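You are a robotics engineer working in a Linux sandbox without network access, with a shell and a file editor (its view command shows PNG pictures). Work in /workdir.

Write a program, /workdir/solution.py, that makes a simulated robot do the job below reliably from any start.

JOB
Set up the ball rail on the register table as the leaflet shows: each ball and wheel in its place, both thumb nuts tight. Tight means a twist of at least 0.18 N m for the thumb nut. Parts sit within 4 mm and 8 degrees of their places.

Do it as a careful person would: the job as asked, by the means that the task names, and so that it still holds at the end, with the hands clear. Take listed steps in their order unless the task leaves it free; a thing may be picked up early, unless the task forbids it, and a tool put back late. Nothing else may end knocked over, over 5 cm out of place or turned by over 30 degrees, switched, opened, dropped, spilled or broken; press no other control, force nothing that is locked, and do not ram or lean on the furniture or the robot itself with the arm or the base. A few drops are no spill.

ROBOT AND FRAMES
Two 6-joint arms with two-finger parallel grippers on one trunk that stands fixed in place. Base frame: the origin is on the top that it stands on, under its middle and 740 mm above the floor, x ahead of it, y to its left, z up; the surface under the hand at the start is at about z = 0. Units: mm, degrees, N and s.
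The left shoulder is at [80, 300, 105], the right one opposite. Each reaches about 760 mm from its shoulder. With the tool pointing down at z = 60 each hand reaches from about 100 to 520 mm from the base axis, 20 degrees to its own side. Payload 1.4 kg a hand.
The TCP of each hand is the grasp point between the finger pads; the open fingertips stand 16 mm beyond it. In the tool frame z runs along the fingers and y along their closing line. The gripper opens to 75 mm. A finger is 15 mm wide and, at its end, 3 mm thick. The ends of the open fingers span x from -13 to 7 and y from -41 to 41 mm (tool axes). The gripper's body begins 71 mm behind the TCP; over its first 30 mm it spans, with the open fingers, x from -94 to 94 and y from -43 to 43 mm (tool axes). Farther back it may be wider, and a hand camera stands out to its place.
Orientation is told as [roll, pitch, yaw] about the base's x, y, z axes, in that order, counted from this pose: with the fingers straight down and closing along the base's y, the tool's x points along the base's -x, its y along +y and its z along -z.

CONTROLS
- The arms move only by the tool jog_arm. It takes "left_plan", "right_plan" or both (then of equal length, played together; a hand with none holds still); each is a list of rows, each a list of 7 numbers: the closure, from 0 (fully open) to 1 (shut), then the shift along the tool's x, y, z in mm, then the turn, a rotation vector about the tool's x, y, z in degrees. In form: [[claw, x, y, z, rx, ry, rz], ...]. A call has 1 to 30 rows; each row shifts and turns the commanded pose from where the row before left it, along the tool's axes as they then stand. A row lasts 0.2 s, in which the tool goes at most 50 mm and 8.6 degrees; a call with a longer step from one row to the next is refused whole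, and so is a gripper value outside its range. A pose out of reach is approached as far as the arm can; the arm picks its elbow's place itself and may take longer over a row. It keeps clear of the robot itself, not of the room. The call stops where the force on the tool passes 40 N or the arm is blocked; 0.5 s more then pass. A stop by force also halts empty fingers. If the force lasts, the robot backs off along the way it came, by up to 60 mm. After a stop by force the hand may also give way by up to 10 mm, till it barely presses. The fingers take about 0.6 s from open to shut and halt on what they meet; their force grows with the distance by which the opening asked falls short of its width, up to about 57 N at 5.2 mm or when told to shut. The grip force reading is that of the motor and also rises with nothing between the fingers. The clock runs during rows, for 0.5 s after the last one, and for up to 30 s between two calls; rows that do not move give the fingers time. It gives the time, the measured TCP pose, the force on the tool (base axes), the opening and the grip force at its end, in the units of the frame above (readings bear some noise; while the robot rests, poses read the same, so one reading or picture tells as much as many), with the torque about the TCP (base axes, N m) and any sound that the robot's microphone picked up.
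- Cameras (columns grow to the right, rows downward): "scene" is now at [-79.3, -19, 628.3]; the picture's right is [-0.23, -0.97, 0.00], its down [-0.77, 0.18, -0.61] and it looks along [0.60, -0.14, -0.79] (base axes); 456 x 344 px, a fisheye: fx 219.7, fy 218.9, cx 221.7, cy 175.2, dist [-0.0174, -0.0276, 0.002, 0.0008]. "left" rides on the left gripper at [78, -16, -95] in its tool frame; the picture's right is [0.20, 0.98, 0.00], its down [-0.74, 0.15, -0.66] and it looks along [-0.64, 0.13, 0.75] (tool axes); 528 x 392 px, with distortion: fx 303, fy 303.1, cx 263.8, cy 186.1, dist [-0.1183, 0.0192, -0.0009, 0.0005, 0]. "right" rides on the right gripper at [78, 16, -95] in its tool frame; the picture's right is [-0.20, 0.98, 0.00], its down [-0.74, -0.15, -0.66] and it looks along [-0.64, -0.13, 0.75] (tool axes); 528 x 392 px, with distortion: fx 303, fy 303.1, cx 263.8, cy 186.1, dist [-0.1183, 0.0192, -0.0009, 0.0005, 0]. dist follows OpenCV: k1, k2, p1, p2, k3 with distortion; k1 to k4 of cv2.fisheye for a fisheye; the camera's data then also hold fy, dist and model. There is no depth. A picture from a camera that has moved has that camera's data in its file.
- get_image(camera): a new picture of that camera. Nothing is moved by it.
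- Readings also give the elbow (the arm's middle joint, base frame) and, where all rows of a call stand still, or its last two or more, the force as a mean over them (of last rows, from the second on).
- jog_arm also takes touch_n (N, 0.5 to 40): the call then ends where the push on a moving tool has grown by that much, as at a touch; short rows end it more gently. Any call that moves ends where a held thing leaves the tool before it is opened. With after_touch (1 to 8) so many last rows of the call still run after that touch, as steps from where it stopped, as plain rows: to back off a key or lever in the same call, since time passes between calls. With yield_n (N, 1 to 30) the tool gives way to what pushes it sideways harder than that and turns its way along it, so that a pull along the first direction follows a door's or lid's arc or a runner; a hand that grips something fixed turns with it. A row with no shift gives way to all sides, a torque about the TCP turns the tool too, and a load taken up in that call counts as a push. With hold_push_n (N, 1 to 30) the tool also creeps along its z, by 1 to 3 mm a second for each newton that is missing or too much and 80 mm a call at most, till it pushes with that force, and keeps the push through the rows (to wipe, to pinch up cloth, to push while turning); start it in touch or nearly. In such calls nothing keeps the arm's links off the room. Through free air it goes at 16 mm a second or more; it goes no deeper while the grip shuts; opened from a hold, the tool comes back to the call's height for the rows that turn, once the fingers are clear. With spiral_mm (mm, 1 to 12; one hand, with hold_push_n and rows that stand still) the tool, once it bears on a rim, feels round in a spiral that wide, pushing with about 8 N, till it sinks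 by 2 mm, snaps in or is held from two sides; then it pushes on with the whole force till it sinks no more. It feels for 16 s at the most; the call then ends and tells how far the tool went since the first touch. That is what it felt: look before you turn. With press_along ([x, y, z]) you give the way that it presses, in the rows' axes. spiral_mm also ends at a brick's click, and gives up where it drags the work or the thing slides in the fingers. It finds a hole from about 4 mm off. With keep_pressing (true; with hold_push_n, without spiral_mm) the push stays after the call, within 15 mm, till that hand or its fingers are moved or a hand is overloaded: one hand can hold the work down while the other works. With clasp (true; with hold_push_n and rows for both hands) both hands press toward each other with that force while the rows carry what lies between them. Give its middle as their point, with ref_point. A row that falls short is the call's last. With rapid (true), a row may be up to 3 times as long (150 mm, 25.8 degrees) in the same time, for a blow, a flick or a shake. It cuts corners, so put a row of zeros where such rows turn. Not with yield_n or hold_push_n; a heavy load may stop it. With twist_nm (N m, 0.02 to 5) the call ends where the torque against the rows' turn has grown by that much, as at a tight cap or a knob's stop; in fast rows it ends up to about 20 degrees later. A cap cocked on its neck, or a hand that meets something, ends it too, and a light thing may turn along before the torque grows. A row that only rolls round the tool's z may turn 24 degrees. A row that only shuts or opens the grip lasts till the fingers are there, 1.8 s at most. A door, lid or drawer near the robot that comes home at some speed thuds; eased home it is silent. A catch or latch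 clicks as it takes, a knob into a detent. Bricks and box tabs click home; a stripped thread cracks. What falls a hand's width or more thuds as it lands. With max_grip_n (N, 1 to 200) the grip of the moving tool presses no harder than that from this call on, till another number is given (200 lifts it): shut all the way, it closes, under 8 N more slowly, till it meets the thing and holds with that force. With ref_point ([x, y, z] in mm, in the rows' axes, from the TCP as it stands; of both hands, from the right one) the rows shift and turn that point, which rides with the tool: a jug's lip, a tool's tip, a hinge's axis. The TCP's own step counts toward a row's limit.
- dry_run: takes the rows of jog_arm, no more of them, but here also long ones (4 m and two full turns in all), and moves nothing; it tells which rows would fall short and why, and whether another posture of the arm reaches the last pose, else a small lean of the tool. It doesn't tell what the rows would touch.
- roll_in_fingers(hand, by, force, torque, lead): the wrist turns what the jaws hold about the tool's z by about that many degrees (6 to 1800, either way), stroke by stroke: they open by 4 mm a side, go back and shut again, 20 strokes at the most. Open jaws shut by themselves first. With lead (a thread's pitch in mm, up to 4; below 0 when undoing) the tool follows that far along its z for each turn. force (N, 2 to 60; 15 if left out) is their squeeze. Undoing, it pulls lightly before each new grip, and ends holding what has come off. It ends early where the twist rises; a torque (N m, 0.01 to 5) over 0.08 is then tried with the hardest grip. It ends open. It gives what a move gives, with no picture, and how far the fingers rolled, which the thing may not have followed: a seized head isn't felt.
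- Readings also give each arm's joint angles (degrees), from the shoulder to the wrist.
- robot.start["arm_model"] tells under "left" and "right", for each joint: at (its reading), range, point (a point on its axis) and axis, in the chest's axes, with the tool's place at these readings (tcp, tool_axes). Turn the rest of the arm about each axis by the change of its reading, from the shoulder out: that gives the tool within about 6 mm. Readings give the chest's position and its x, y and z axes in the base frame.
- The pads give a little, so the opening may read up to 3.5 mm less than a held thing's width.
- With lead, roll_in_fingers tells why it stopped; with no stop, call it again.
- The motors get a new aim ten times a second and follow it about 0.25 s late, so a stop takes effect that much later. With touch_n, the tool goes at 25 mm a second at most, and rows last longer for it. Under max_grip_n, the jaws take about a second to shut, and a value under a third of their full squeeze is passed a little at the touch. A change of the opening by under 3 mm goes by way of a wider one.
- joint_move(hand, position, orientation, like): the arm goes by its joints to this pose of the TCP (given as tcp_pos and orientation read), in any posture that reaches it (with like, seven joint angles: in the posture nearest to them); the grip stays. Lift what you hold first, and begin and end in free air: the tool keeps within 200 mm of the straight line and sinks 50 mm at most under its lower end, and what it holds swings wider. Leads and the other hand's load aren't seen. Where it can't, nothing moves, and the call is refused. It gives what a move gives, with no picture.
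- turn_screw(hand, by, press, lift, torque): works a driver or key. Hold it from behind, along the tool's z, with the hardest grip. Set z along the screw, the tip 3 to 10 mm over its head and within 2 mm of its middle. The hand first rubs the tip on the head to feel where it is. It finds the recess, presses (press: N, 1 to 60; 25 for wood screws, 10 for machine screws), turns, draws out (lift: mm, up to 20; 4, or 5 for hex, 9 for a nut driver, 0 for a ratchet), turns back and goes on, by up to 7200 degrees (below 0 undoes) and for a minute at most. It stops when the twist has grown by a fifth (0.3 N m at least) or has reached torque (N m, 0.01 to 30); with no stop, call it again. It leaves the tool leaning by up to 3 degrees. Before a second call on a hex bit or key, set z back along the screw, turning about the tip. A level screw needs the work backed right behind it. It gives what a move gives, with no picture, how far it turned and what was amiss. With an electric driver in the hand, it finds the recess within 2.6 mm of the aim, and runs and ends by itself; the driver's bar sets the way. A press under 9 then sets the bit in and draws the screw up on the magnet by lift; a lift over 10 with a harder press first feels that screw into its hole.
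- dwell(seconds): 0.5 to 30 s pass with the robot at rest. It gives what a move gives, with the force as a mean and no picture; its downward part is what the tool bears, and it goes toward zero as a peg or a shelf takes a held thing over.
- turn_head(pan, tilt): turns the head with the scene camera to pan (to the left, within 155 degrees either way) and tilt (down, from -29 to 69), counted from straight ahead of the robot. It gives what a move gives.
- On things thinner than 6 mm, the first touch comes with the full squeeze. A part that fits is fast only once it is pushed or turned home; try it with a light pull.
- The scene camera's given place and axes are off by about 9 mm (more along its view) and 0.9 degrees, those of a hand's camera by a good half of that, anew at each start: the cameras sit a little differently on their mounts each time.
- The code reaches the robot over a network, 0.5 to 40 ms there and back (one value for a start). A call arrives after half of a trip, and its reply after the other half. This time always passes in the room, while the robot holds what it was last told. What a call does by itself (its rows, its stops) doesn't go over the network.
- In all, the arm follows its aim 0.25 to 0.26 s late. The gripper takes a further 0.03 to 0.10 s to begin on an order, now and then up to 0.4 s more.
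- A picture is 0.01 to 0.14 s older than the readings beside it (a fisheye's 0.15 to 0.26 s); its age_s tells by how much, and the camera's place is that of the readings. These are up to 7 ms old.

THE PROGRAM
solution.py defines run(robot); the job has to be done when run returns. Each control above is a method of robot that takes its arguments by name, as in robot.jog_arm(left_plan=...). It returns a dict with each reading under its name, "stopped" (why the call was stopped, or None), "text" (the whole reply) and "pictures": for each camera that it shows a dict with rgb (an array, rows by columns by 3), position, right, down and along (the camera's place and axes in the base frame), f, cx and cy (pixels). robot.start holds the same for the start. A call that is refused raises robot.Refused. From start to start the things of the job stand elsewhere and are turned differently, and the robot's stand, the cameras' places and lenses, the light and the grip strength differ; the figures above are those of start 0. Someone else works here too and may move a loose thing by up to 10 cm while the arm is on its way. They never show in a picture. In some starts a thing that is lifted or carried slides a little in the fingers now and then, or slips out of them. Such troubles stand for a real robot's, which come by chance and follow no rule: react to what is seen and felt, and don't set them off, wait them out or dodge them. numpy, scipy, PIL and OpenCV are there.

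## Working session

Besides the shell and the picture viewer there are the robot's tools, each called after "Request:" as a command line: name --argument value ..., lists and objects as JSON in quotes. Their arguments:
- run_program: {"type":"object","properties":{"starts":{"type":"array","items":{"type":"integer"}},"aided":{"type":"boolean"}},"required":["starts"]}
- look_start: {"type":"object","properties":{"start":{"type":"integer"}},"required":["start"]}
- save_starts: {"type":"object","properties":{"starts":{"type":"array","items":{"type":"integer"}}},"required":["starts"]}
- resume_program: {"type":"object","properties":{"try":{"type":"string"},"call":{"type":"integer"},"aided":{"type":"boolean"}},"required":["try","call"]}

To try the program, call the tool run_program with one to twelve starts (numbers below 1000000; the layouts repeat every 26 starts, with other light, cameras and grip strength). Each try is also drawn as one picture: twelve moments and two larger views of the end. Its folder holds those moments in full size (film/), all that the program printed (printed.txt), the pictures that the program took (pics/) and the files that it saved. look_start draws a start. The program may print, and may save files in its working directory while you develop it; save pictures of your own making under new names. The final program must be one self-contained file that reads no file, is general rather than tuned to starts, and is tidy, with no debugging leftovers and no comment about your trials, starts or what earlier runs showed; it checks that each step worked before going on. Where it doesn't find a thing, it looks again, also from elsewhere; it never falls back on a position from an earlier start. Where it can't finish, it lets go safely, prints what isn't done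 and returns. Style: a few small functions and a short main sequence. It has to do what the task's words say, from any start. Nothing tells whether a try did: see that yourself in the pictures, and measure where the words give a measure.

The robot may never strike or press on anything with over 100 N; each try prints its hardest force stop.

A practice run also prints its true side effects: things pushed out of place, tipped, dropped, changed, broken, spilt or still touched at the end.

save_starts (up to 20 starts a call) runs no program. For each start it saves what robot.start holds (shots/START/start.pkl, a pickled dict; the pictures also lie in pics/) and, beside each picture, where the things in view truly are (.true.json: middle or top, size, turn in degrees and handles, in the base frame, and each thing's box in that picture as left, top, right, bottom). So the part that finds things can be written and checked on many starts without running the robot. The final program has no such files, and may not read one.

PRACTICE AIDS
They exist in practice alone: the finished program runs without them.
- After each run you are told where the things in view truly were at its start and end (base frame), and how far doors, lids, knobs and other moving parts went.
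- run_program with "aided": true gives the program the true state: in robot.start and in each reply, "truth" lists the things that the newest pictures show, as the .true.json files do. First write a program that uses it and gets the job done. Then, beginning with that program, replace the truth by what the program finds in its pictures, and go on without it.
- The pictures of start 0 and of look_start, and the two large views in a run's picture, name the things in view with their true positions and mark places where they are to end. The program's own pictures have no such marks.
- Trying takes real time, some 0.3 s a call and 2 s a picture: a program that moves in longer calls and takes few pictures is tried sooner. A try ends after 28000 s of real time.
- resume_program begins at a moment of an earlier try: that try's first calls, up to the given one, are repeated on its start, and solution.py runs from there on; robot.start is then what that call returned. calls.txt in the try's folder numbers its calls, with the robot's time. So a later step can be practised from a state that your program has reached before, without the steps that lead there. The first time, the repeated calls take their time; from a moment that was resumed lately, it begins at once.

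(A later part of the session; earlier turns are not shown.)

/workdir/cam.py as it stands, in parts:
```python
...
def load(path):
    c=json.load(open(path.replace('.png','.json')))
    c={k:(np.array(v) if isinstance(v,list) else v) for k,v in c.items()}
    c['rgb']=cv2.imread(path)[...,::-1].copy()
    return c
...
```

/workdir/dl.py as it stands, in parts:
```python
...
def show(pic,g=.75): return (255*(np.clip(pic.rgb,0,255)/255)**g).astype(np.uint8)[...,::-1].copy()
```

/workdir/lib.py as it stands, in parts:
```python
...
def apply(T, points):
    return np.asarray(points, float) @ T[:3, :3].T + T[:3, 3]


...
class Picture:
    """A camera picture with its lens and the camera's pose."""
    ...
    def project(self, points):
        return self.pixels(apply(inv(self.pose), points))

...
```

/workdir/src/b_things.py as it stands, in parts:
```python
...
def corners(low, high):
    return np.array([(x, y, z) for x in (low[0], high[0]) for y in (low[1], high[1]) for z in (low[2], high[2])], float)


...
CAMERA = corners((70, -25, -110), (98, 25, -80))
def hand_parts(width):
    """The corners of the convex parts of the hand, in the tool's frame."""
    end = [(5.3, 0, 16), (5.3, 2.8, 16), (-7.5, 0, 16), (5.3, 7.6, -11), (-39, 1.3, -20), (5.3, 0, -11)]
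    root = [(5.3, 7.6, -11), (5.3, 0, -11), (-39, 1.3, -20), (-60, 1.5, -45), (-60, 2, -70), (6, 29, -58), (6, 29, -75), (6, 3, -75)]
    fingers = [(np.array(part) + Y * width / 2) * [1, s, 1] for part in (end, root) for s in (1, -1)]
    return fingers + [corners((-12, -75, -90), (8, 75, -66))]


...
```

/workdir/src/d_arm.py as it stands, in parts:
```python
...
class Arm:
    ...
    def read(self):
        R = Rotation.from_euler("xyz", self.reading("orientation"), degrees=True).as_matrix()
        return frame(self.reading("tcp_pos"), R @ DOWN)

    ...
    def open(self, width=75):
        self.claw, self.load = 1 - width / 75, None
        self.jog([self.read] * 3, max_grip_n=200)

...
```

```bash
cd /workdir && cat src/e_steps.py
```

```text
# ---------------------------------------------------------------- finding things

def on_table(cell, points, rim=0):
    x, y, _ = np.moveaxis(apply(inv(cell.table), points), -1, 0)
    return (abs(x + 5) < 52 + rim) & (abs(y) < 207 + rim)


def candidates(cell, pic, kind, count, near=None):
    """The likeliest places of such a thing in the picture, other than in its seat; of like ones, the left first."""
    found = []
    for score, T in spots(pic, kind, np.arange(-90, 90, 3) if kind in BARS else [heading(cell.table[:, 1])], cell.table):
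        x, y, _ = apply(inv(cell.table), T[:3, 3])
        score = min(score, 0.7) + np.clip(y, 0, 250) / 2500
        score -= 0.3 * on_table(cell, T[:3, 3]) + max(0, cell.arm_for(T).polar(T)[0] - 400) / 300
        if -320 < x < 340 and abs(y) < 470 and not any(apart(T, seat) < 16 for seat in cell.filled):
            found.append((score - (0 if near is None else apart(T, near) / 500), T))
    return [T for _, T in sorted(found, key=lambda spot: -spot[0])[:count]]


def grounded(cell, pic, kind, T):
    """T, slid along the line of sight to the height of what the thing lies on."""
    height = kind.rest
    if kind in BALLS:
        uv = pic.project(circle(T[:3, 3] - 7 * Z, 15)[0])
        u, v = np.round(uv[pic.shows(uv)]).astype(int).T
        height = kind.rest if pic.shade("wood")[v, u].sum() > 0.3 * len(u) else 11
    if on_table(cell, T[:3, 3]):
        height = TABLE_TOP + (11 if kind in BALLS else kind.rest)
    sight = T[:3, 3] - pic.pose[:3, 3]
    return frame(sight * (height - T[2, 3]) / sight[2]) @ T


def examine(arm, kind, guess):
    """Look at a place; gives the picture and the pose of such a thing there, if there is one."""
    pic = arm.look_at(guess)
    for T in candidates(arm.cell, pic, kind, 3, guess):
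        found = measure(pic, kind, grounded(arm.cell, pic, kind, T), 30 if kind in BARS else 12)
        if found.share > (0.55 if kind in WHEELS else 0.45) and (kind in BARS + BALLS or coloured(pic, kind, found.pose) > 0.4):
            return pic, found.pose
    return pic, None


def glimpses(cell):
    """Pictures of the bench from ever other places, each with how many of its candidates are worth a look."""
    yield cell.view, 1
    cell.make_way(None)
    yield cell.overview(), 3
    for bearing in (-20, 20, 55, 85):
        for arm in cell.arms:
            for radius in (200, 340) if bearing < 80 else (200,):
                yield arm.look_at(frame(arm.linkage.base + turn(-arm.sign * bearing * Z) @ (radius * X))), 1
    cell.make_way(None)
    yield cell.overview(), 5


def find(cell, kind, liked=None):
    """The arm that has found a thing of this kind, its picture, and the thing's pose."""
    for view, count in glimpses(cell):
        for guess in candidates(cell, view, kind, count):
            arm = cell.arm_for(guess, liked)
            pic, T = examine(arm, kind, guess)
            if T is not None and cell.arm_for(T, arm) is not arm:
                arm = cell.arm_for(T)
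                pic, T = examine(arm, kind, T)
            view.hide(apply(guess, kind.box), 1)
            if T is not None:
                return arm, pic, T
    raise Trouble(f"no {kind.name} is to be seen")


def holes(kind):
    return [STUD_SPAN * X, -STUD_SPAN * X] if kind in BARS else [0 * X]


def in_place(pic, kind, seat):
    """Whether the picture shows such a thing in the seat."""
    found = measure(pic, kind, seat, 8, (0.5, 0.5, 4, 1, 1, 0.1) if kind is NUT else None)
    miss = np.linalg.norm(apply(found.pose, holes(kind)) - apply(seat, holes(kind)), axis=1).max()
    if kind in BALLS:
        return found.share > 0.35 and miss < 7
    return found.share > 0.4 and miss < 3.5 and (kind in BARS or coloured(pic, kind, found.pose) > 0.4)


# ---------------------------------------------------------------- picking up and setting down

def heights(cell, pic):
    """How high things may stand on each cell of the bench's grid."""
    ground = np.dstack([np.ones(BENCH.shape[:2]), np.zeros(BENCH.shape[:2])])
    for view in (cell.view, pic):
        layers, shown = from_above(view, np.dstack([view.shade("bench"), view.shade("wood")]), 15)
        ground[shown] = layers[shown]
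    taken = cv2.morphologyEx(np.uint8(ground.sum(-1) < 0.4), cv2.MORPH_OPEN, np.ones((4, 4)))
    height = np.where(taken, 16 + 1.5 * CELL * cv2.distanceTransform(taken, cv2.DIST_L2, 3), 8 * ground[..., 1])
    x = apply(inv(cell.table), BENCH)[..., 0]
    height = np.where(on_table(cell, BENCH, 8), np.where(abs(x) < 20, 40, np.where(x > 35, 18, 12)), height)
    return cv2.dilate(np.float32(height), np.ones((3, 3)))


def crowding(height, tool, *widths):
    """How deep the hand at this pose would reach into things, opened to these widths."""
    points = np.vstack([(part[:, None] + np.linspace(0, 1, 8)[:, None, None, None] * (part - part[:, None])).reshape(-1, 3)
                        for width in widths for part in hand_parts(width)] + [CAMERA])
    points = apply(tool, points)
    i, j = np.clip(np.round((points - BENCH[0, 0])[:, :2] / CELL).astype(int), 0, np.array(height.shape) - 1).T
    return np.max(height[i, j] + 4 - points[:, 2], initial=0)


def grip_pose(kind, T, R):
    return frame(apply(T, kind.hold[0] * Z), R) @ frame(-kind.hold[1] * Z)


def grips(arm, kind, T):
    """The tool's axes with which the thing can be gripped, each with how little it is liked."""
    radius, bearing = arm.polar(T)
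    leans, rolls = (-20, -30) if radius < 125 else (0, 10, 20, 30, -15, -30), range(-90, 91, 15)
    if kind in BARS + WHEELS:
        return [(abs(lean), T[:3, :3] @ pointing(0, lean)) for lean in leans]
    if kind is NUT:
        return [(abs(lean) + abs(roll) / 30, pointing(bearing + roll, lean)) for roll in rolls for lean in leans]
    return [(abs(lean) / 2 + abs(roll) / 30, pointing(bearing, lean) @ turn(roll * Z)) for roll in rolls for lean in leans]


def choose_grip(arm, pic, kind, T, goals):
    """The tool's pose for the best grip that the arm reaches, and with which it brings the thing to the goals."""
    pic.hide(apply(T, kind.box), 5)
    height = heights(arm.cell, pic)
    tools = [(dislike, grip_pose(kind, T, R)) for dislike, R in grips(arm, kind, T)]
    weight = 0 if kind in BARS + WHEELS else 5
    for _, tool in sorted(tools, key=lambda grip: grip[0] + weight * crowding(height, grip[1], kind.width, kind.width + 14)):
        hover, later = tool @ frame(-35 * Z), [goal @ inv(T) @ tool for goal in goals]
        if arm.reaches(tool, hover, raised(tool, 52 if kind in BARS else 24), *later) and arm.clears_body(hover, tool):
            return tool
    raise Trouble(f"the {arm.side} hand cannot grip the {kind.name}")


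def pick(arm, pic, kind, T, goals=()):
    """Pick up the thing at T, as seen in that picture."""
    if abs(arm.roll(T @ frame(R=DOWN))) > 90:
        T = T @ frame(R=turn(180 * Z))
    tool = choose_grip(arm, pic, kind, T, goals)
    if kind not in BARS + WHEELS:
        T = frame(T[:3, 3], turn((heading(tool[:, 1]) - 90) * Z))
    arm.travel(tool @ frame(-35 * Z))
    found = measure(arm.look(), kind, T, 10)
    if found.share < 0.4 or apart(found.pose, T) > 10:
        raise Trouble(f"the {kind.name} has been moved")
    tool = found.pose @ inv(T) @ tool
    arm.open(kind.width + 14)
    arm.move(tool @ frame(-20 * Z), 2, pace=14)
    arm.move(tool, 1.5, pace=10)
    if arm.miss(tool) > 5:
        raise Trouble(f"the fingers do not get down beside the {kind.name}")
    arm.grip(kind)
    arm.load, arm.origin, arm.in_hand = kind, found.pose, inv(arm.pose) @ found.pose
    arm.in_hand[1, 3] = 0
    arm.move(raised(arm.pose, 24), 5, pace=14)


def fetch(cell, kind):
    """Find such a thing and pick it up; gives the arm that holds it."""
    arm, pic, T = find(cell, kind)
    pick(arm, pic, kind, T)
    return arm


def carry(arm, goal):
    """Bring the load above the goal. A bar is turned beside the table, where there is room for it."""
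    cell, here = arm.cell, arm.pose @ arm.in_hand
    if arm.load not in BARS:
        return arm.travel(arm.leaning(arm.aloft(arm.holding(goal))))
    start, end = (frame([*T[:2, 3], BAR_PASS if on_table(cell, T[:3, 3], 20) else 52], turn(heading(T[:, 0]) * Z)) for T in (here, goal))
    arm.move(arm.holding(start), 5, pace=20)
    if apart(start, end) > 30:
        arm.look()
        aside = [frame(apply(cell.table, (30, arm.sign * 345, BAR_PASS)), T[:3, :3]) for T in (start, end)]
        arm.go(*map(arm.holding, (*aside, end)))


def let_go(arm):
    """Open the fingers a little and draw them back."""
    arm.open(min(75, arm.width + 11))
    arm.move(arm.leaning(arm.pose @ frame(-35 * Z)), 6, pace=25)


def set_down(arm, T):
    carry(arm, T)
    arm.look()
    arm.move(arm.holding(raised(T, 15)), 2, pace=14)
    arm.move(arm.holding(raised(T, -1)), 2, pace=5)
    let_go(arm)


def wiggle(arm, radius):
    """Circle ever wider, up to radius, and come back to the middle."""
    n = int(6 * radius) + 6
    k = np.arange(1, n + 1)
    size = np.minimum(np.minimum(k / (n - 4), 1), (n - k) / 2)
    arm.jog([shifted(arm.read, s * np.array([radius * np.cos(a), radius * np.sin(a), 0, 0, 0, np.sin(0.6 * a)])) for a, s in zip(k, size)])


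def lower(arm, seat, rim):
    """Lower the load into its seat, feeling the way past what may catch it rim above that."""
    def lack():
        return apply(inv(seat) @ arm.pose @ arm.in_hand, holes(arm.load))[:, 2].max()

    over = raised(seat, rim + 4)
    for radius in (2.5, 3.5, 5, 5):
        arm.move(arm.holding(over), 2, pace=12)
        arm.look(at_load=arm.load not in WHEELS)
        arm.settle(arm.holding(over), 1.0, 4)
        arm.go(arm.holding(raised(seat, max(rim - 10, -4))), pace=4)
        if lack() > rim - 3.3:
            wiggle(arm, radius)
        if lack() <= rim - 3.3:
            return arm.go(raised(arm.pose, -lack() - 2), pace=5)
    raise Trouble(f"the {arm.load.name} does not go into its place")


def aim_round(arm, seat):
    """Choose the most upright lean, along the rail, at which the tool brings a ball or a wheel to the seat."""
    for lean in range(0, 31, 5):
        arm.in_hand[:3, :3] = (seat[:3, :3] @ pointing(0, lean)).T @ seat[:3, :3]
        if arm.reaches(arm.holding(seat), arm.holding(raised(seat, 20))):
            return
    raise Trouble(f"the {arm.side} hand cannot bring the {arm.load.name} to its place")


def free_spot(cell, pic):
    """A place on the bench in front of the table with room around it, which both hands reach."""
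    height = heights(cell, pic)
    places = [cell.table @ frame((x, y, 0)) for x in (-105, -130) for y in (10, -10, 30, -35, 55)]
    return min(places, key=lambda T: np.sum(height[np.linalg.norm(BENCH - T[:3, 3], axis=-1) < 42] > 10))


def facing(arm, T):
    """T, turned so that the hand that holds a nut there looks outward."""
    return frame(T[:3, 3], turn(arm.polar(T)[1] * Z))


# ---------------------------------------------------------------- the steps

def find_table(cell):
    """Find the table from the head, and tie both hands' readings to it."""
    cell.call("turn_head", pan=0, tilt=62)
    found = spots(cell.overview(), TABLE, np.arange(60, 121, 2))
    if not found:
        raise Trouble("the register table is not to be seen")
    cell.table = found[0][1] @ frame((0, -5, 0), turn(-90 * Z))
    cell.anchor = placed(cell.table, TABLE.outline)
    views = [((-45, 150, 115), 0), ((-35, 70, 90), 45), ((0, 0, 85), 90), ((-10, 160, 95), 80)]
    for arm in cell.arms:
        arm.calibrate([cell.table @ frame((x, arm.sign * y, z), pointing(-arm.sign * yaw)) for (x, y, z), yaw in views])
        arm.park()
    cell.overview()


def inward(arm, seat):
    """The seat, turned end for end if need be, so that the hand that reaches it looks toward the other arm."""
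    return seat @ frame(R=turn((90 + arm.sign * 90) * Z))


def put_bar(cell, kind, seats):
    arm, pic, T = find(cell, kind)
    seat = inward(arm, seats[0])
    pick(arm, pic, kind, T, [raised(seat, BAR_PASS + 5 - seat[2, 3])])
    carry(arm, seat)
    lower(arm, seat, STUD_TOP - seat[2, 3])
    let_go(arm)
    return arm, seat


def put_ball(cell, kind, seats):
    arm = fetch(cell, kind)
    seat = raised(inward(arm, min(seats, key=lambda seat: arm.polar(seat)[0])), 10)
    aim_round(arm, seat)
    arm.travel(frame(cell.table[:3, :3] @ (-45, 0, 18)) @ arm.holding(seat), arm.holding(raised(seat, 18)))
    arm.look()
    arm.move(arm.holding(raised(seat, 10)), 2, pace=10)
    arm.move(arm.holding(seat), 2.5, pace=8)
    let_go(arm)
    return arm, seat


def put_nut(cell, kind, seats):
    arm = cell.arm_for(seats[0])
    holder, pic, T = find(cell, kind, arm)
    pick(holder, pic, kind, T)
    if holder is not arm:
        spot = free_spot(cell, pic)
        set_down(holder, facing(holder, spot))
        pic, T = examine(arm, kind, spot)
        if T is None:
            raise Trouble("the thumb nut is not where it was set down")
        pick(arm, pic, kind, T)
    seat = facing(arm, seats[0])
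    carry(arm, seat)
    lower(arm, seat, STUD_TOP - THREAD_TOP)
    let_go(arm)
    return arm, seat


def put_wheel(cell, kind, seats):
    arm = fetch(cell, kind)
    seat = inward(arm, seats[0])
    aim_round(arm, seat)
    carry(arm, seat)
    arm.look()
    arm.move(arm.leaning(arm.holding(raised(seat, 33))), 1.5, pace=14)
    lower(arm, seat, 9.5)
    let_go(arm)
    return arm, seat


def place(cell, put, kind, seats):
    """Put a thing of this kind into each of the seats, and see that it sits there."""
    def empty():
        return [seat for seat in seats if not any(np.allclose(seat, other) for other in cell.filled)]

    def check(arm, spot):
        pic = arm.look_at(spot)
        cell.filled += [seat for seat in empty() if in_place(pic, kind, seat)]

    for seat in empty() if cell.troubled else ():
        check(cell.arm_for(seat), seat)
    while count := len(empty()):
        check(*put(cell, kind, empty()))
        if len(empty()) == count:
            raise Trouble(f"the {kind.name} is not in its place")


def lay_bar(cell, kind, height):
    seat = cell.seat(0, height)
    place(cell, put_bar, kind, [seat])
    cell.filled.pop()
    parts = [placed(cell.table, table_outline(False)), placed(cell.seat(0, RAIL_SEAT), rail_outline(kind is KEEPER))]
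    cell.anchor = np.concatenate(parts + ([placed(seat, KEEPER.outline)] if kind is KEEPER else []))


def drop_balls(cell, kind, pockets):
    place(cell, put_ball, kind, [cell.seat((4 - pocket) * POCKET_PITCH, TABLE_TOP + 11) for pocket in pockets])


def start_nut(cell, side):
    place(cell, put_nut, NUT, [cell.seat(side * STUD_SPAN, THREAD_TOP)])
    cell.top = THREAD_TOP + 26


def set_wheel(cell, kind, side):
    place(cell, put_wheel, kind, [cell.seat(side * FORK_SPAN, TABLE_TOP + 22)])


def around_nut(arm, seat, rolls):
    """The tool's poses, as they read, with the fingers around the nut on that seat."""
    bearing = arm.polar(seat)[1]
    return [arm.as_read(grip_pose(NUT, raised(seat, 2), pointing(bearing + roll))) for roll in rolls]


def cinch(arm, friction):
    """Turn on in small steps; tells whether the twist has reached 0.38 N m beyond the wrist's friction."""
    while arm.roll(arm.pose) > -115:
        arm.jog([arm.read @ frame(R=turn(4 * Z))])
        if arm.reading("moment")[2] > friction + 0.38:
            return True
    return False


def tighten_nut(cell, side):
    """Screw the nut down stroke by stroke till it is tight."""
    seat = cell.seat(side * STUD_SPAN, NUT_SEAT)
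    arm = cell.arm_for(seat)
    start = grip_pose(NUT, raised(seat, 3), pointing(arm.polar(seat)[1] + 112))
    cell.make_way(arm)
    arm.travel(raised(start, 25))
    arm.look()
    arm.open(46)
    arm.move(start, 1.5, pace=10)
    frictions = [0.08]
    for _ in range(18):
        arm.grip(NUT)
        if not arm.jog(around_nut(arm, seat, np.linspace(104, -88, 25)), twist_nm=0.17):
            frictions.append(arm.reading("moment")[2])
        elif cinch(arm, max(0.05, np.median(frictions))):
            let_go(arm)
            if not in_place(arm.look_at(seat), NUT, seat):
                raise Trouble("the thumb nut has stuck above the keeper bar")
            return
        arm.open(46)
        roll = arm.roll(arm.pose)
        arm.jog(around_nut(arm, seat, np.linspace(roll, 112, int((112 - roll) / 20) + 2)), rapid=True)
        arm.settle(start, 2)
    raise Trouble("the thumb nut does not get tight")
```

```bash
cd /workdir && cat src/f_main.py && cat hooks.py && cat ed.py dl.py t1.py t3.py t2.py
```

```text
# ---------------------------------------------------------------- the job

STEPS = [("find the register table", find_table),
         ("ball rail on the studs", lay_bar, RAIL, RAIL_SEAT),
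         ("steel balls in pockets 1 and 2", drop_balls, STEEL_BALL, (1, 2)),
         ("glass balls in pockets 3 and 4", drop_balls, GLASS_BALL, (3, 4)),
         ("plastic balls in pockets 5 to 7", drop_balls, PLASTIC_BALL, (5, 6, 7)),
         ("keeper bar on the studs", lay_bar, KEEPER, KEEPER_SEAT),
         ("left thumb nut on its stud", start_nut, 1),
         ("left thumb nut tight", tighten_nut, 1),
         ("right thumb nut on its stud", start_nut, -1),
         ("right thumb nut tight", tighten_nut, -1),
         ("rubber wheel in the left fork", set_wheel, RUBBER_WHEEL, 1),
         ("brush wheel in the right fork", set_wheel, BRUSH_WHEEL, -1)]


def clear_hands(cell):
    """Put back what the hands still hold, and park them."""
    for arm in sorted(cell.arms, key=lambda arm: -arm.miss(arm.home)):
        if arm.load and arm.width > arm.load.width - 5:
            set_down(arm, arm.origin)
        elif arm.width < 70:
            let_go(arm)
        arm.open()
        arm.park()


def attempt(cell, step, *arguments):
    """Do a step, starting it afresh with free hands if it goes wrong; tells whether it got done."""
    cell.troubled = False
    for _ in range(6):
        try:
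            if cell.troubled:
                clear_hands(cell)
                cell.overview()
            step(cell, *arguments)
            return True
        except (Trouble, cell.robot.Refused) as trouble:
            print("Trouble:", trouble)
            cell.troubled = True
    return False


def run(robot):
    cell = Cell(robot)
    to_do = list(STEPS)
    while to_do and attempt(cell, *to_do[0][1:]):
        to_do.pop(0)
    attempt(cell, clear_hands)
    print("Not done: " + "; ".join(step[0] for step in to_do) if to_do else "The ball rail is set up.")


# ================================================================ development hooks
import pickle, time, sys, traceback
np.set_printoptions(suppress=True, precision=2, linewidth=220)
N = [0]; LOG = []; T0 = time.time()
class Counted:
    def __init__(self, robot): self.robot, self.start, self.Refused = robot, robot.start, robot.Refused
    def __getattr__(self, name):
        def call(**a):
            N[0] += 1
            r = getattr(self.robot, name)(**a)
            for l in r['text'].split('\n'):
                if name != 'dry_run' and any(w in l for w in ('reach', 'stop', 'sound', 'heard', 'click', 'thud', 'roll', 'felt', 'sank', 'left the')) and not l.startswith('stopped: None'): print(f'   [{N[0]}] !', l[:400])
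            return r
        return call
_init = Cell.__init__
def init(self, robot): _init(self, Counted(robot))
Cell.__init__ = init
def checkpoint(cell, name):
    robot, cell.robot = cell.robot, None
    state = {k: v for k, v in cell.state.items() if k != 'pictures'}
    pickle.dump(dict(n=N[0], state=state, view=cell.view.__dict__, cell={k: v for k, v in cell.__dict__.items() if k not in ('arms', 'state', 'robot', 'view')and not isinstance(v,Kind)},
                     arms=[{**{k: v for k, v in a.__dict__.items() if k not in ('cell', 'linkage', 'load')}, 'load': a.load and a.load.name, 'sightings': a.linkage.sightings} for a in cell.arms]), open(f'cp_{name}.pkl', 'wb'))
    cell.robot = robot; print(f'#### checkpoint {name} call {N[0]} t={cell.state["time"]} real={time.time()-T0:.0f}')
def restore(robot, path):
    d = pickle.load(open(path, 'rb')); cell = Cell.__new__(Cell); cell.robot = Counted(robot); cell.view = Picture.__new__(Picture); cell.view.__dict__.update(d['view']); cell.state = {**d['state'], **robot.start}; cell.__dict__.update(d['cell']); cell.arms = []; N[0] = d['n']
    kinds = {k.name: k for k in globals().values() if isinstance(k, Kind)}
    for a in d['arms']:
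        arm = Arm.__new__(Arm); arm.cell = cell; arm.linkage = Linkage(cell.state['arm_model'][a['side']], cell.state['chest position'])
        arm.linkage.sightings = a.pop('sightings'); arm.__dict__.update(a); arm.load = kinds.get(a['load']); cell.arms.append(arm)
    return cell
_fit = fit
def fit(pic, outline, T, spread, pixels=0, degrees=0):
    r = _fit(pic, outline, T, spread, pixels, degrees)
    who = sys._getframe(1).f_code.co_name; who = sys._getframe(2).f_code.co_name + '_' + sys._getframe(1).f_locals['kind'].tone if who == 'measure' else who
    print(f'   [{N[0]}] fit {who} n={len(outline)} share {r.share:.2f} step', step_of(inv(T) @ r.pose))
    im = (255 * (np.clip(pic.rgb, 0, 255) / 255) ** .75).astype(np.uint8)[..., ::-1].copy()
    im[pic.hidden > 0] = im[pic.hidden > 0] * 0.8 + np.array([30, 0, 0])
    im = cv2.resize(im, None, fx=1.5, fy=1.5, interpolation=cv2.INTER_CUBIC)
    p, uv, n, c, w = seen_edges(pic, outline, r.pose)
    if len(p):
        off, cl = find_edges(pic, uv, n, c, 2)
        for q, a, b in zip(uv, off, cl): cv2.circle(im, tuple(int(v) for v in np.round(((q + .5) * 1.5 - .5) * 8)), 7, (0, 255, 0) if abs(a) < 1 and b > .4 else (0, 0, 255), -1, cv2.LINE_AA, 3)
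    LOG.append(0); cv2.imwrite(f'f{N[0]:03d}_{len(LOG):03d}_{who}.jpg', im if pic.fisheye else im[::-1, ::-1])
    return r

_look = Arm.look
LOOKS = []
def look(self, *a, **k):
    try:
        pic = None; pic = _look(self, *a, **k); return pic
    finally:
        d = self.cell.state['pictures'][self.side]
        LOOKS.append(dict(n=N[0], side=self.side, data={**d, 'rgb': cv2.imencode('.png', d['rgb'])[1]}, pose=None if pic is None else pic.pose, mount=self.mount, tool=self.pose, width=float(self.reading('width')),
                          load=self.load and self.load.name, in_hand=self.in_hand, table=self.cell.table, who=sys._getframe(1).f_code.co_name))
        pickle.dump(LOOKS[-1], open(f'look{N[0]:03d}.pkl', 'wb'))
Arm.look = look

_fit_ball = fit_ball
def fit_ball(pic, kind, T, spread):
    r = _fit_ball(pic, kind, T, spread); who = sys._getframe(2).f_code.co_name + '_' + kind.tone
    print(f'   [{N[0]}] ball {who} share {r.share:.2f} step', (inv(T) @ r.pose)[:3, 3])
    im = (255 * (np.clip(pic.rgb, 0, 255) / 255) ** .75).astype(np.uint8)[..., ::-1].copy()
    im = cv2.resize(im, None, fx=1.5, fy=1.5, interpolation=cv2.INTER_CUBIC)
    for q in pic.project(circle(r.pose[:3, 3], 11, unit(r.pose[:3, 3] - pic.pose[:3, 3]))[0]): cv2.circle(im, tuple(int(v) for v in np.round(((q + .5) * 1.5 - .5) * 8)), 7, (0, 255, 255), -1, cv2.LINE_AA, 3)
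    LOG.append(0); cv2.imwrite(f'f{N[0]:03d}_{len(LOG):03d}_{who}.jpg', im[::-1, ::-1])
    return r
_go = Arm.go
def go(self, *goals, **a):
    try: _go(self, *goals, **a)
    finally:
        with open('moves.txt', 'a') as f:
            print(f'[{N[0]}] {self.side[0]} {sys._getframe(1).f_code.co_name}<{sys._getframe(2).f_code.co_name} goal', goals[-1][:3, 3].round(1), rotvec(goals[-1][:3, :3] @ DOWN).round(0), 'miss', offset(self.pose, goals[-1]).round(1), 'F', self.reading('ft_force'), 'w', self.reading('width'), file=f)
Arm.go = go

def traced(name, show):
    f = globals()[name]
    def g(*a, **k):
        r = f(*a, **k); print(f'   [{N[0]}] {name}', show(r, *a, **k)); return r
    globals()[name] = g
traced('choose_grip', lambda r, arm, pic, kind, T, goals: (arm.side, kind.name, T[:3, 3], 'lean %.0f roll %.0f' % (np.degrees(np.arccos(min(1, -r[2, 2]))), arm.roll(r))))
traced('in_place', lambda r, pic, kind, seat: (kind.name, bool(r)))
traced('wiggle', lambda r, arm, radius: (radius, (arm.pose @ arm.in_hand)[:3, 3]))
traced('lower', lambda r, arm, seat, rim: step_of(inv(seat) @ arm.pose @ arm.in_hand))
traced('cinch', lambda r, arm, friction: (r, friction, arm.reading('moment')))
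_attempt = attempt
def attempt(cell, step, *a):
    r = _attempt(cell, step, *a); cell.done = getattr(cell, 'done', 0) + 1
    checkpoint(cell, str(cell.done)); return r
def resume(robot, path, done, until=99):
    cell = restore(robot, path); cell.done = done
    for step in STEPS[done:until]:
        if not attempt(cell, *step[1:]): print('FAILED', step[0]); break
    attempt(cell, clear_hands)
def sub(f,a,b,n=1):
    s=open(f).read(); assert a in s,(f,a); open(f,'w').write(s.replace(a,b) if n==0 else s.replace(a,b,n))
def between(f,a,b,new):
    s=open(f).read(); i=s.index(a); j=s.index(b,i) if b else len(s); open(f,'w').write(s[:i]+new+s[j:])
import pickle,glob,cv2,numpy as np,sys
exec(''.join(open(f).read() for f in sorted(glob.glob('/workdir/src/*.py'))))
np.set_printoptions(suppress=True,precision=2,linewidth=220)
def load_look(f):
    d=pickle.load(open(f,'rb')); data={**d['data'],'rgb':cv2.imdecode(d['data']['rgb'],1)}
    pic=Picture(data); pic.pose=d['mount']
    for part in hand_parts(d['width']): pic.hide(part)
    pic.pose=d['pose'] if d['pose'] is not None else d['tool']@d['mount']
    return pic,d
def show(pic,g=.75): return (255*(np.clip(pic.rgb,0,255)/255)**g).astype(np.uint8)[...,::-1].copy()
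exec(open('dl.py').read())
import sys
def load_cp(path):
    d=pickle.load(open(path,'rb')); cell=Cell.__new__(Cell); cell.view=Picture.__new__(Picture); cell.view.__dict__.update(d['view']); cell.state=d['state']; cell.__dict__.update(d['cell']); cell.arms=[]
    kinds={k.name:k for k in globals().values() if isinstance(k,Kind)}
    for a in d['arms']:
        arm=Arm.__new__(Arm); arm.cell=cell; arm.linkage=Linkage(cell.state['arm_model'][a['side']],cell.state['chest position'])
        arm.linkage.sightings=a.pop('sightings'); arm.__dict__.update(a); arm.load=kinds.get(a['load']); cell.arms.append(arm)
    return cell
if __name__=='__main__':
  for r in ('023_start0','023_start2'):
    for k in (1,8):
        cell=load_cp(f'runs/{r}/cp_{k}.pkl')
        for kind in (NUT,RUBBER_WHEEL,BRUSH_WHEEL,STEEL_BALL,GLASS_BALL,PLASTIC_BALL):
            print(r,k,kind.name,[(round(float(s),2),*T[:2,3].astype(int).tolist()) for s,T in spots(cell.view,kind,[heading(cell.table[:,1])],cell.table)[:9]])
        im=show(cell.view); im[cell.view.hidden>0]//=2
        cv2.imwrite(f'v/o_{r}_{k}.png',im)
exec(open('dl.py').read())
import json
def load_pic(base):
    d=json.load(open(base+'.json')); d['rgb']=cv2.imread(base+'.png')[...,::-1]; d.setdefault('fy',d['f']); return Picture(d)
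if __name__=='__main__':
    ims=[]
    for name,c,yaw in (('025',(542,-62),-91),('087',(593,-65),-86)):
        pic=load_pic(f'runs/024_start11/pics/{name}_scene')
        im=cv2.resize(show(pic),None,fx=4,fy=4,interpolation=cv2.INTER_CUBIC)
        T=frame((*c,0),turn((yaw+90)*Z))
        for x,z,col in ((-96,0,(0,0,255)),(0,265,(255,0,0)),(40,265,(0,255,0)),(96,265,(0,255,255))):
            for q in pic.project(apply(T,[(x,y,z) for y in np.linspace(-210,210,15)])): cv2.circle(im,tuple(int(v) for v in (q+.5)*4),3,col,-1)
        ims.append(im[100:700,550:1400])
    cv2.imwrite('v/a.png',np.hstack(ims))
import json,glob
for s in range(20):
    things={}
    for f in sorted(glob.glob(f'shots/{s}/pics/*.true.json')):
        d=json.load(open(f))
        d=d if isinstance(d,list) else d.get('things',d)
        for t in d:
            if t['name'] in('ball rail','keeper bar','thumb nut','rubber wheel','register table','brush wheel'):
                things[(t['name'],tuple(round(v) for v in t['centre']))]=t['yaw']
    print(s,'; '.join(f'{k[0][:6]} {k[1]} {v}' for k,v in sorted(things.items())))
```

View /workdir/v/a.png

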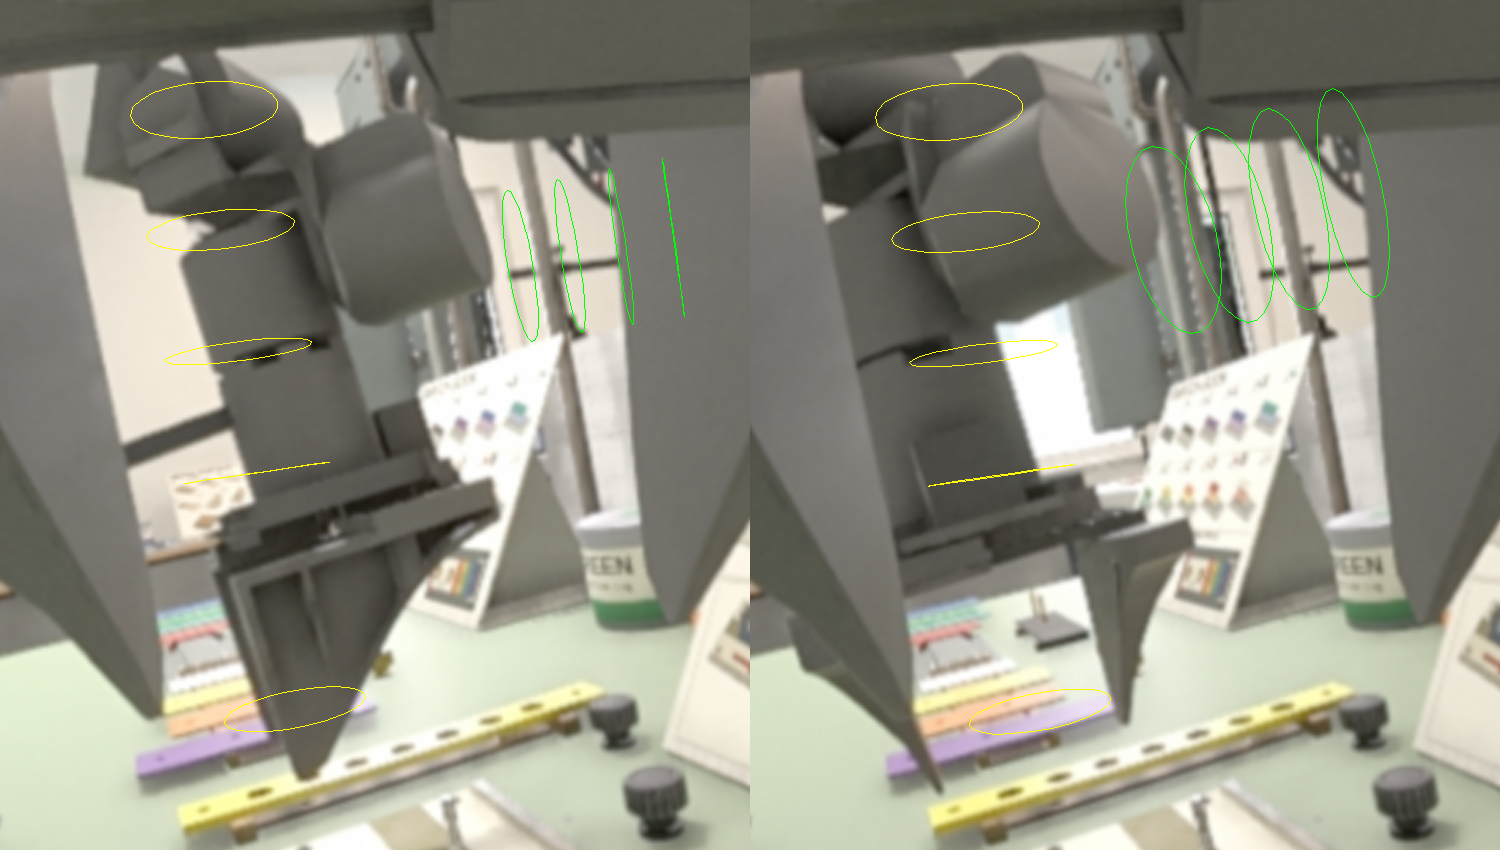

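```bash
cd /workdir && ls shots/0 shots/0/pics && python3 - <<'E'
import json,glob
for s in range(20):
    things={}
    for f in sorted(glob.glob(f'shots/{s}/pics/*.true.json')):
        d=json.load(open(f))
        d=d if isinstance(d,list) else d.get('things',d)
        for t in d:
            things[(t['name'],tuple(round(v) for v in t['centre']))]=(t.get('yaw'),t.get('size'))
    if s in(0,11):
        for k,v in sorted(things.items()): print('   ',k,v)
    print(s,'; '.join(f'{k[0][:7]} {k[1][:2]} {v[0]}' for k,v in sorted(things.items()) if 'leaf' in k[0] or 'nut' in k[0] or k[0] in('ball rail','keeper bar','rubber wheel','brush wheel')))
E
```

```text
shots/0:
pics
start.pkl

shots/0/pics:
000_left.json
000_left.png
000_left.true.json
000_right.json
000_right.png
000_right.true.json
000_scene.json
000_scene.png
000_scene.true.json
    ('ball rail', (288, -379, 13)) (4.0, [358.0, 34.0, 26.0])
    ('brush wheel', (353, -161, 22)) (-90.0, [44.0, 36.0, 44.0])
    ('colour strip', (220, 375, 14)) (0.0, [165.0, 50.0, 3.0])
    ('colour strip', (220, 525, 14)) (0.0, [121.0, 50.0, 3.0])
    ('front cover', (220, 600, 14)) (0.0, [88.0, 50.0, 3.0])
    ('glass ball', (147, 167, 16)) (-90.0, [22.0, 22.0, 22.0])
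    ('green ink can', (585, 420, 46)) (-87.0, [119.0, 119.0, 92.0])
    ('keeper bar', (285, 240, 15)) (0.0, [256.0, 30.0, 6.0])
    ('leaflet', (515, -30, 133)) (-96.0, [420.0, 193.0, 265.0])
    ('orange ink can', (595, 285, 46)) (-80.0, [119.0, 119.0, 92.0])
    ('post nut', (345, 485, 12)) (-180.0, [24.0, 23.0, 23.0])
    ('rubber wheel', (353, -241, 22)) (-90.0, [44.0, 36.0, 44.0])
    ('steel ball', (147, 125, 16)) (-90.0, [22.0, 22.0, 22.0])
    ('thumb nut', (349, 155, 13)) (-157.0, [28.0, 27.0, 26.0])
    ('thumb nut', (358, 62, 13)) (164.0, [28.0, 27.0, 26.0])
0 ball ra (288, -379) 4.0; brush w (353, -161) -90.0; keeper  (285, 240) 0.0; leaflet (515, -30) -96.0; post nu (345, 485) -180.0; rubber  (353, -241) -90.0; thumb n (349, 155) -157.0; thumb n (358, 62) 164.0
1 ball ra (312, -358) 1.0; brush w (353, -161) -90.0; keeper  (265, 291) 8.0; leaflet (521, -22) -97.0; post nu (345, 485) -180.0; rubber  (353, -241) -90.0; thumb n (361, 78) -171.0; thumb n (364, 140) 162.0
2 ball ra (363, -411) 0.0; brush w (403, -211) -90.0; keeper  (275, 240) 14.0; leaflet (599, -123) -93.0; post nu (395, 435) -180.0; post nu (395, 500) -180.0; rubber  (403, -291) -90.0; thumb n (416, 131) -169.0; thumb n (440, -27) -164.0
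3 ball ra (233, -379) 0.0; brush w (353, -161) -90.0; keeper  (263, 287) 6.0; leaflet (520, -62) -84.0; post nu (345, 485) -180.0; rubber  (353, -241) -90.0; thumb n (351, 176) 178.0; thumb n (358, 119) -148.0
4 ball ra (296, -365) 9.0; brush w (353, -161) -90.0; keeper  (285, 240) 0.0; post nu (345, 485) -180.0; rubber  (353, -241) -90.0; thumb n (331, 188) -170.0; thumb n (378, 40) -154.0
5 ball ra (307, -414) 16.0; brush w (403, -211) -90.0; keeper  (278, 234) 4.0; leaflet (573, -85) -83.0; post nu (395, 435) -180.0; post nu (395, 500) -180.0; rubber  (403, -291) -90.0; thumb n (393, 124) 170.0; thumb n (401, 24) 163.0
6 ball ra (306, -357) -12.0; brush w (353, -161) -90.0; keeper  (268, 237) 2.0; leaflet (548, -67) -86.0; post nu (345, 485) -180.0; rubber  (353, -241) -90.0; thumb n (343, 58) 160.0; thumb n (357, 186) 173.0
7 ball ra (417, -328) -9.0; brush w (353, -161) -90.0; keeper  (285, 240) 0.0; post nu (345, 485) -180.0; rubber  (353, -241) -90.0; thumb n (345, 166) 155.0; thumb n (368, 69) -161.0
8 ball ra (280, -374) 4.0; brush w (353, -161) -90.0; keeper  (285, 240) 0.0; leaflet (505, -56) -88.0; post nu (345, 485) -180.0; post nu (345, 550) -180.0; rubber  (353, -241) -90.0; thumb n (355, 155) 176.0; thumb n (364, 84) -166.0
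9 ball ra (354, -374) -10.0; brush w (353, -161) -90.0; keeper  (285, 240) 0.0; post nu (345, 485) -180.0; rubber  (353, -241) -90.0; thumb n (352, 98) -160.0; thumb n (384, 180) -144.0
10 ball ra (387, -353) 6.0; brush w (353, -161) -90.0; keeper  (285, 240) 0.0; leaflet (514, -87) -88.0; post nu (345, 485) -180.0; post nu (345, 550) -180.0; rubber  (353, -241) -90.0; thumb n (353, 60) -176.0; thumb n (373, 173) -144.0
    ('ball rail', (501, -330, 13)) (-8.0, [358.0, 34.0, 26.0])
    ('brush wheel', (403, -161, 22)) (-90.0, [44.0, 36.0, 44.0])
    ('colour strip', (270, 375, 14)) (0.0, [165.0, 50.0, 3.0])
    ('colour strip', (270, 450, 14)) (0.0, [110.0, 50.0, 3.0])
    ('colour strip', (270, 525, 14)) (0.0, [121.0, 50.0, 3.0])
    ('front cover', (270, 600, 14)) (0.0, [88.0, 50.0, 3.0])
    ('green ink can', (635, 420, 46)) (-87.0, [119.0, 119.0, 92.0])
    ('keeper bar', (335, 240, 15)) (0.0, [256.0, 30.0, 6.0])
    ('leaflet', (542, -62, 133)) (-91.0, [420.0, 193.0, 265.0])
    ('orange ink can', (645, 285, 46)) (-80.0, [119.0, 119.0, 92.0])
    ('post nut', (395, 485, 12)) (-180.0, [24.0, 23.0, 23.0])
    ('post nut', (395, 550, 12)) (-180.0, [24.0, 23.0, 23.0])
    ('rubber wheel', (403, -241, 22)) (-90.0, [44.0, 36.0, 44.0])
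    ('thumb nut', (400, 80, 13)) (173.0, [28.0, 27.0, 26.0])
    ('thumb nut', (443, 185, 13)) (175.0, [28.0, 27.0, 26.0])
11 ball ra (501, -330) -8.0; brush w (403, -161) -90.0; keeper  (335, 240) 0.0; leaflet (542, -62) -91.0; post nu (395, 485) -180.0; post nu (395, 550) -180.0; rubber  (403, -241) -90.0; thumb n (400, 80) 173.0; thumb n (443, 185) 175.0
12 ball ra (387, -348) 5.0; brush w (353, -161) -90.0; keeper  (285, 240) 0.0; leaflet (515, -56) -87.0; post nu (345, 485) -180.0; rubber  (353, -241) -90.0; thumb n (364, 143) -172.0; thumb n (375, 12) 173.0
13 ball ra (291, -372) 2.0; brush w (353, -161) -90.0; keeper  (248, 288) 1.0; leaflet (525, -77) -93.0; post nu (345, 485) -180.0; rubber  (353, -241) -90.0; thumb n (356, 86) 172.0; thumb n (371, 151) 173.0
14 ball ra (364, -351) -5.0; brush w (403, -161) -90.0; keeper  (376, 283) -5.0; leaflet (570, -67) -96.0; post nu (395, 485) -180.0; post nu (395, 550) -180.0; rubber  (403, -241) -90.0; thumb n (410, 3) -177.0; thumb n (432, 198) 169.0
15 ball ra (314, -425) 9.0; brush w (403, -211) -90.0; keeper  (335, 190) 0.0; leaflet (600, -136) -89.0; post nu (395, 435) -180.0; post nu (395, 500) -180.0; rubber  (403, -291) -90.0; thumb n (439, 58) 152.0; thumb n (449, 1) 175.0
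16 ball ra (356, -357) 9.0; brush w (353, -161) -90.0; keeper  (285, 240) 0.0; post nu (345, 485) -180.0; rubber  (353, -241) -90.0; thumb n (341, 60) 177.0; thumb n (384, 151) 158.0
17 ball ra (399, -392) 6.0; brush w (403, -211) -90.0; keeper  (353, 234) -3.0; leaflet (552, -70) -94.0; post nu (395, 435) -180.0; post nu (395, 500) -180.0; rubber  (403, -291) -90.0; thumb n (399, 105) -172.0; thumb n (409, -3) 163.0
18 ball ra (356, -324) 1.0; brush w (353, -161) -90.0; keeper  (285, 240) 0.0; leaflet (552, -68) -89.0; post nu (345, 485) -180.0; post nu (345, 550) -180.0; rubber  (353, -241) -90.0; thumb n (368, 95) 143.0; thumb n (374, 158) -158.0
19 ball ra (355, -355) -16.0; brush w (353, -161) -90.0; keeper  (292, 291) -6.0; leaflet (530, -39) -85.0; post nu (345, 485) -180.0; rubber  (353, -241) -90.0; thumb n (360, 9) -173.0; thumb n (371, 195) -163.0
```

```bash
cd /workdir && cat x4.py && ls runs/025_start11 runs/025_start11/pics && ls -t *.py | head -5
```

```text
def run(robot):
    cell = Cell(robot); L, R = cell.arms
    cell.call("turn_head", pan=0, tilt=55)
    R.go(frame((260, -300, 170), pointing(0)))
    R.go(frame((250, -130, 170), pointing(80, 45)))
    k = 0
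    for yaw, claw in ((0, 0), (-45, 0), (-90, 0), (-90, 0.6), (-135, .6), (45, .6), (0, .6)):
        L.claw = claw
        L.go(frame((260, 130, 90), pointing(yaw)))
        d = cell.call("get_image", camera="right")["pictures"]["right"]
        pickle.dump(dict(d=d, T=L.read, w=L.width, q=L.angles), open(f'hand{k}.pkl', 'wb')); k += 1
runs/025_start11:
calls.txt
film
film.png
hand0.pkl
hand1.pkl
hand2.pkl
hand3.pkl
hand4.pkl
hand5.pkl
hand6.pkl
moves.txt
pics
printed.txt
solution.py

runs/025_start11/pics:
000_left.json
000_left.png
000_right.json
000_right.png
000_scene.json
000_scene.png
006_right.json
006_right.png
008_right.json
008_right.png
011_right.json
011_right.png
013_right.json
013_right.png
015_right.json
015_right.png
018_right.json
018_right.png
020_right.json
020_right.png
t5.py
t4.py
solution.py
x4.py
t3.py
```

```bash
cd /workdir && cat > t6.py <<'E'
exec(open('dl.py').read())
ims=[]
for k in (0,2,5,6):
    d=pickle.load(open(f'runs/025_start11/hand{k}.pkl','rb')); pic=Picture(d['d']); S=2.5
    im=cv2.resize(show(pic,.6),None,fx=S,fy=S,interpolation=cv2.INTER_CUBIC)
    def hull(P,col):
        uv=(pic.project(apply(d['T'],P))+.5)*S
        cv2.polylines(im,[cv2.convexHull(uv.astype(np.int32))],True,col,1)
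    for p in hand_parts(d['w']): hull(p,(0,255,255))
    hull(corners((-94,-43,-101),(6,43,-71)),(0,0,255))
    hull(CAMERA,(0,255,0))
    ims.append(im[::-1,::-1][60:760,300:1050])
cv2.imwrite('v/a.png',np.vstack([np.hstack(ims[:2]),np.hstack(ims[2:])]))
E
python3 t6.py
```

```text
(no output)
```

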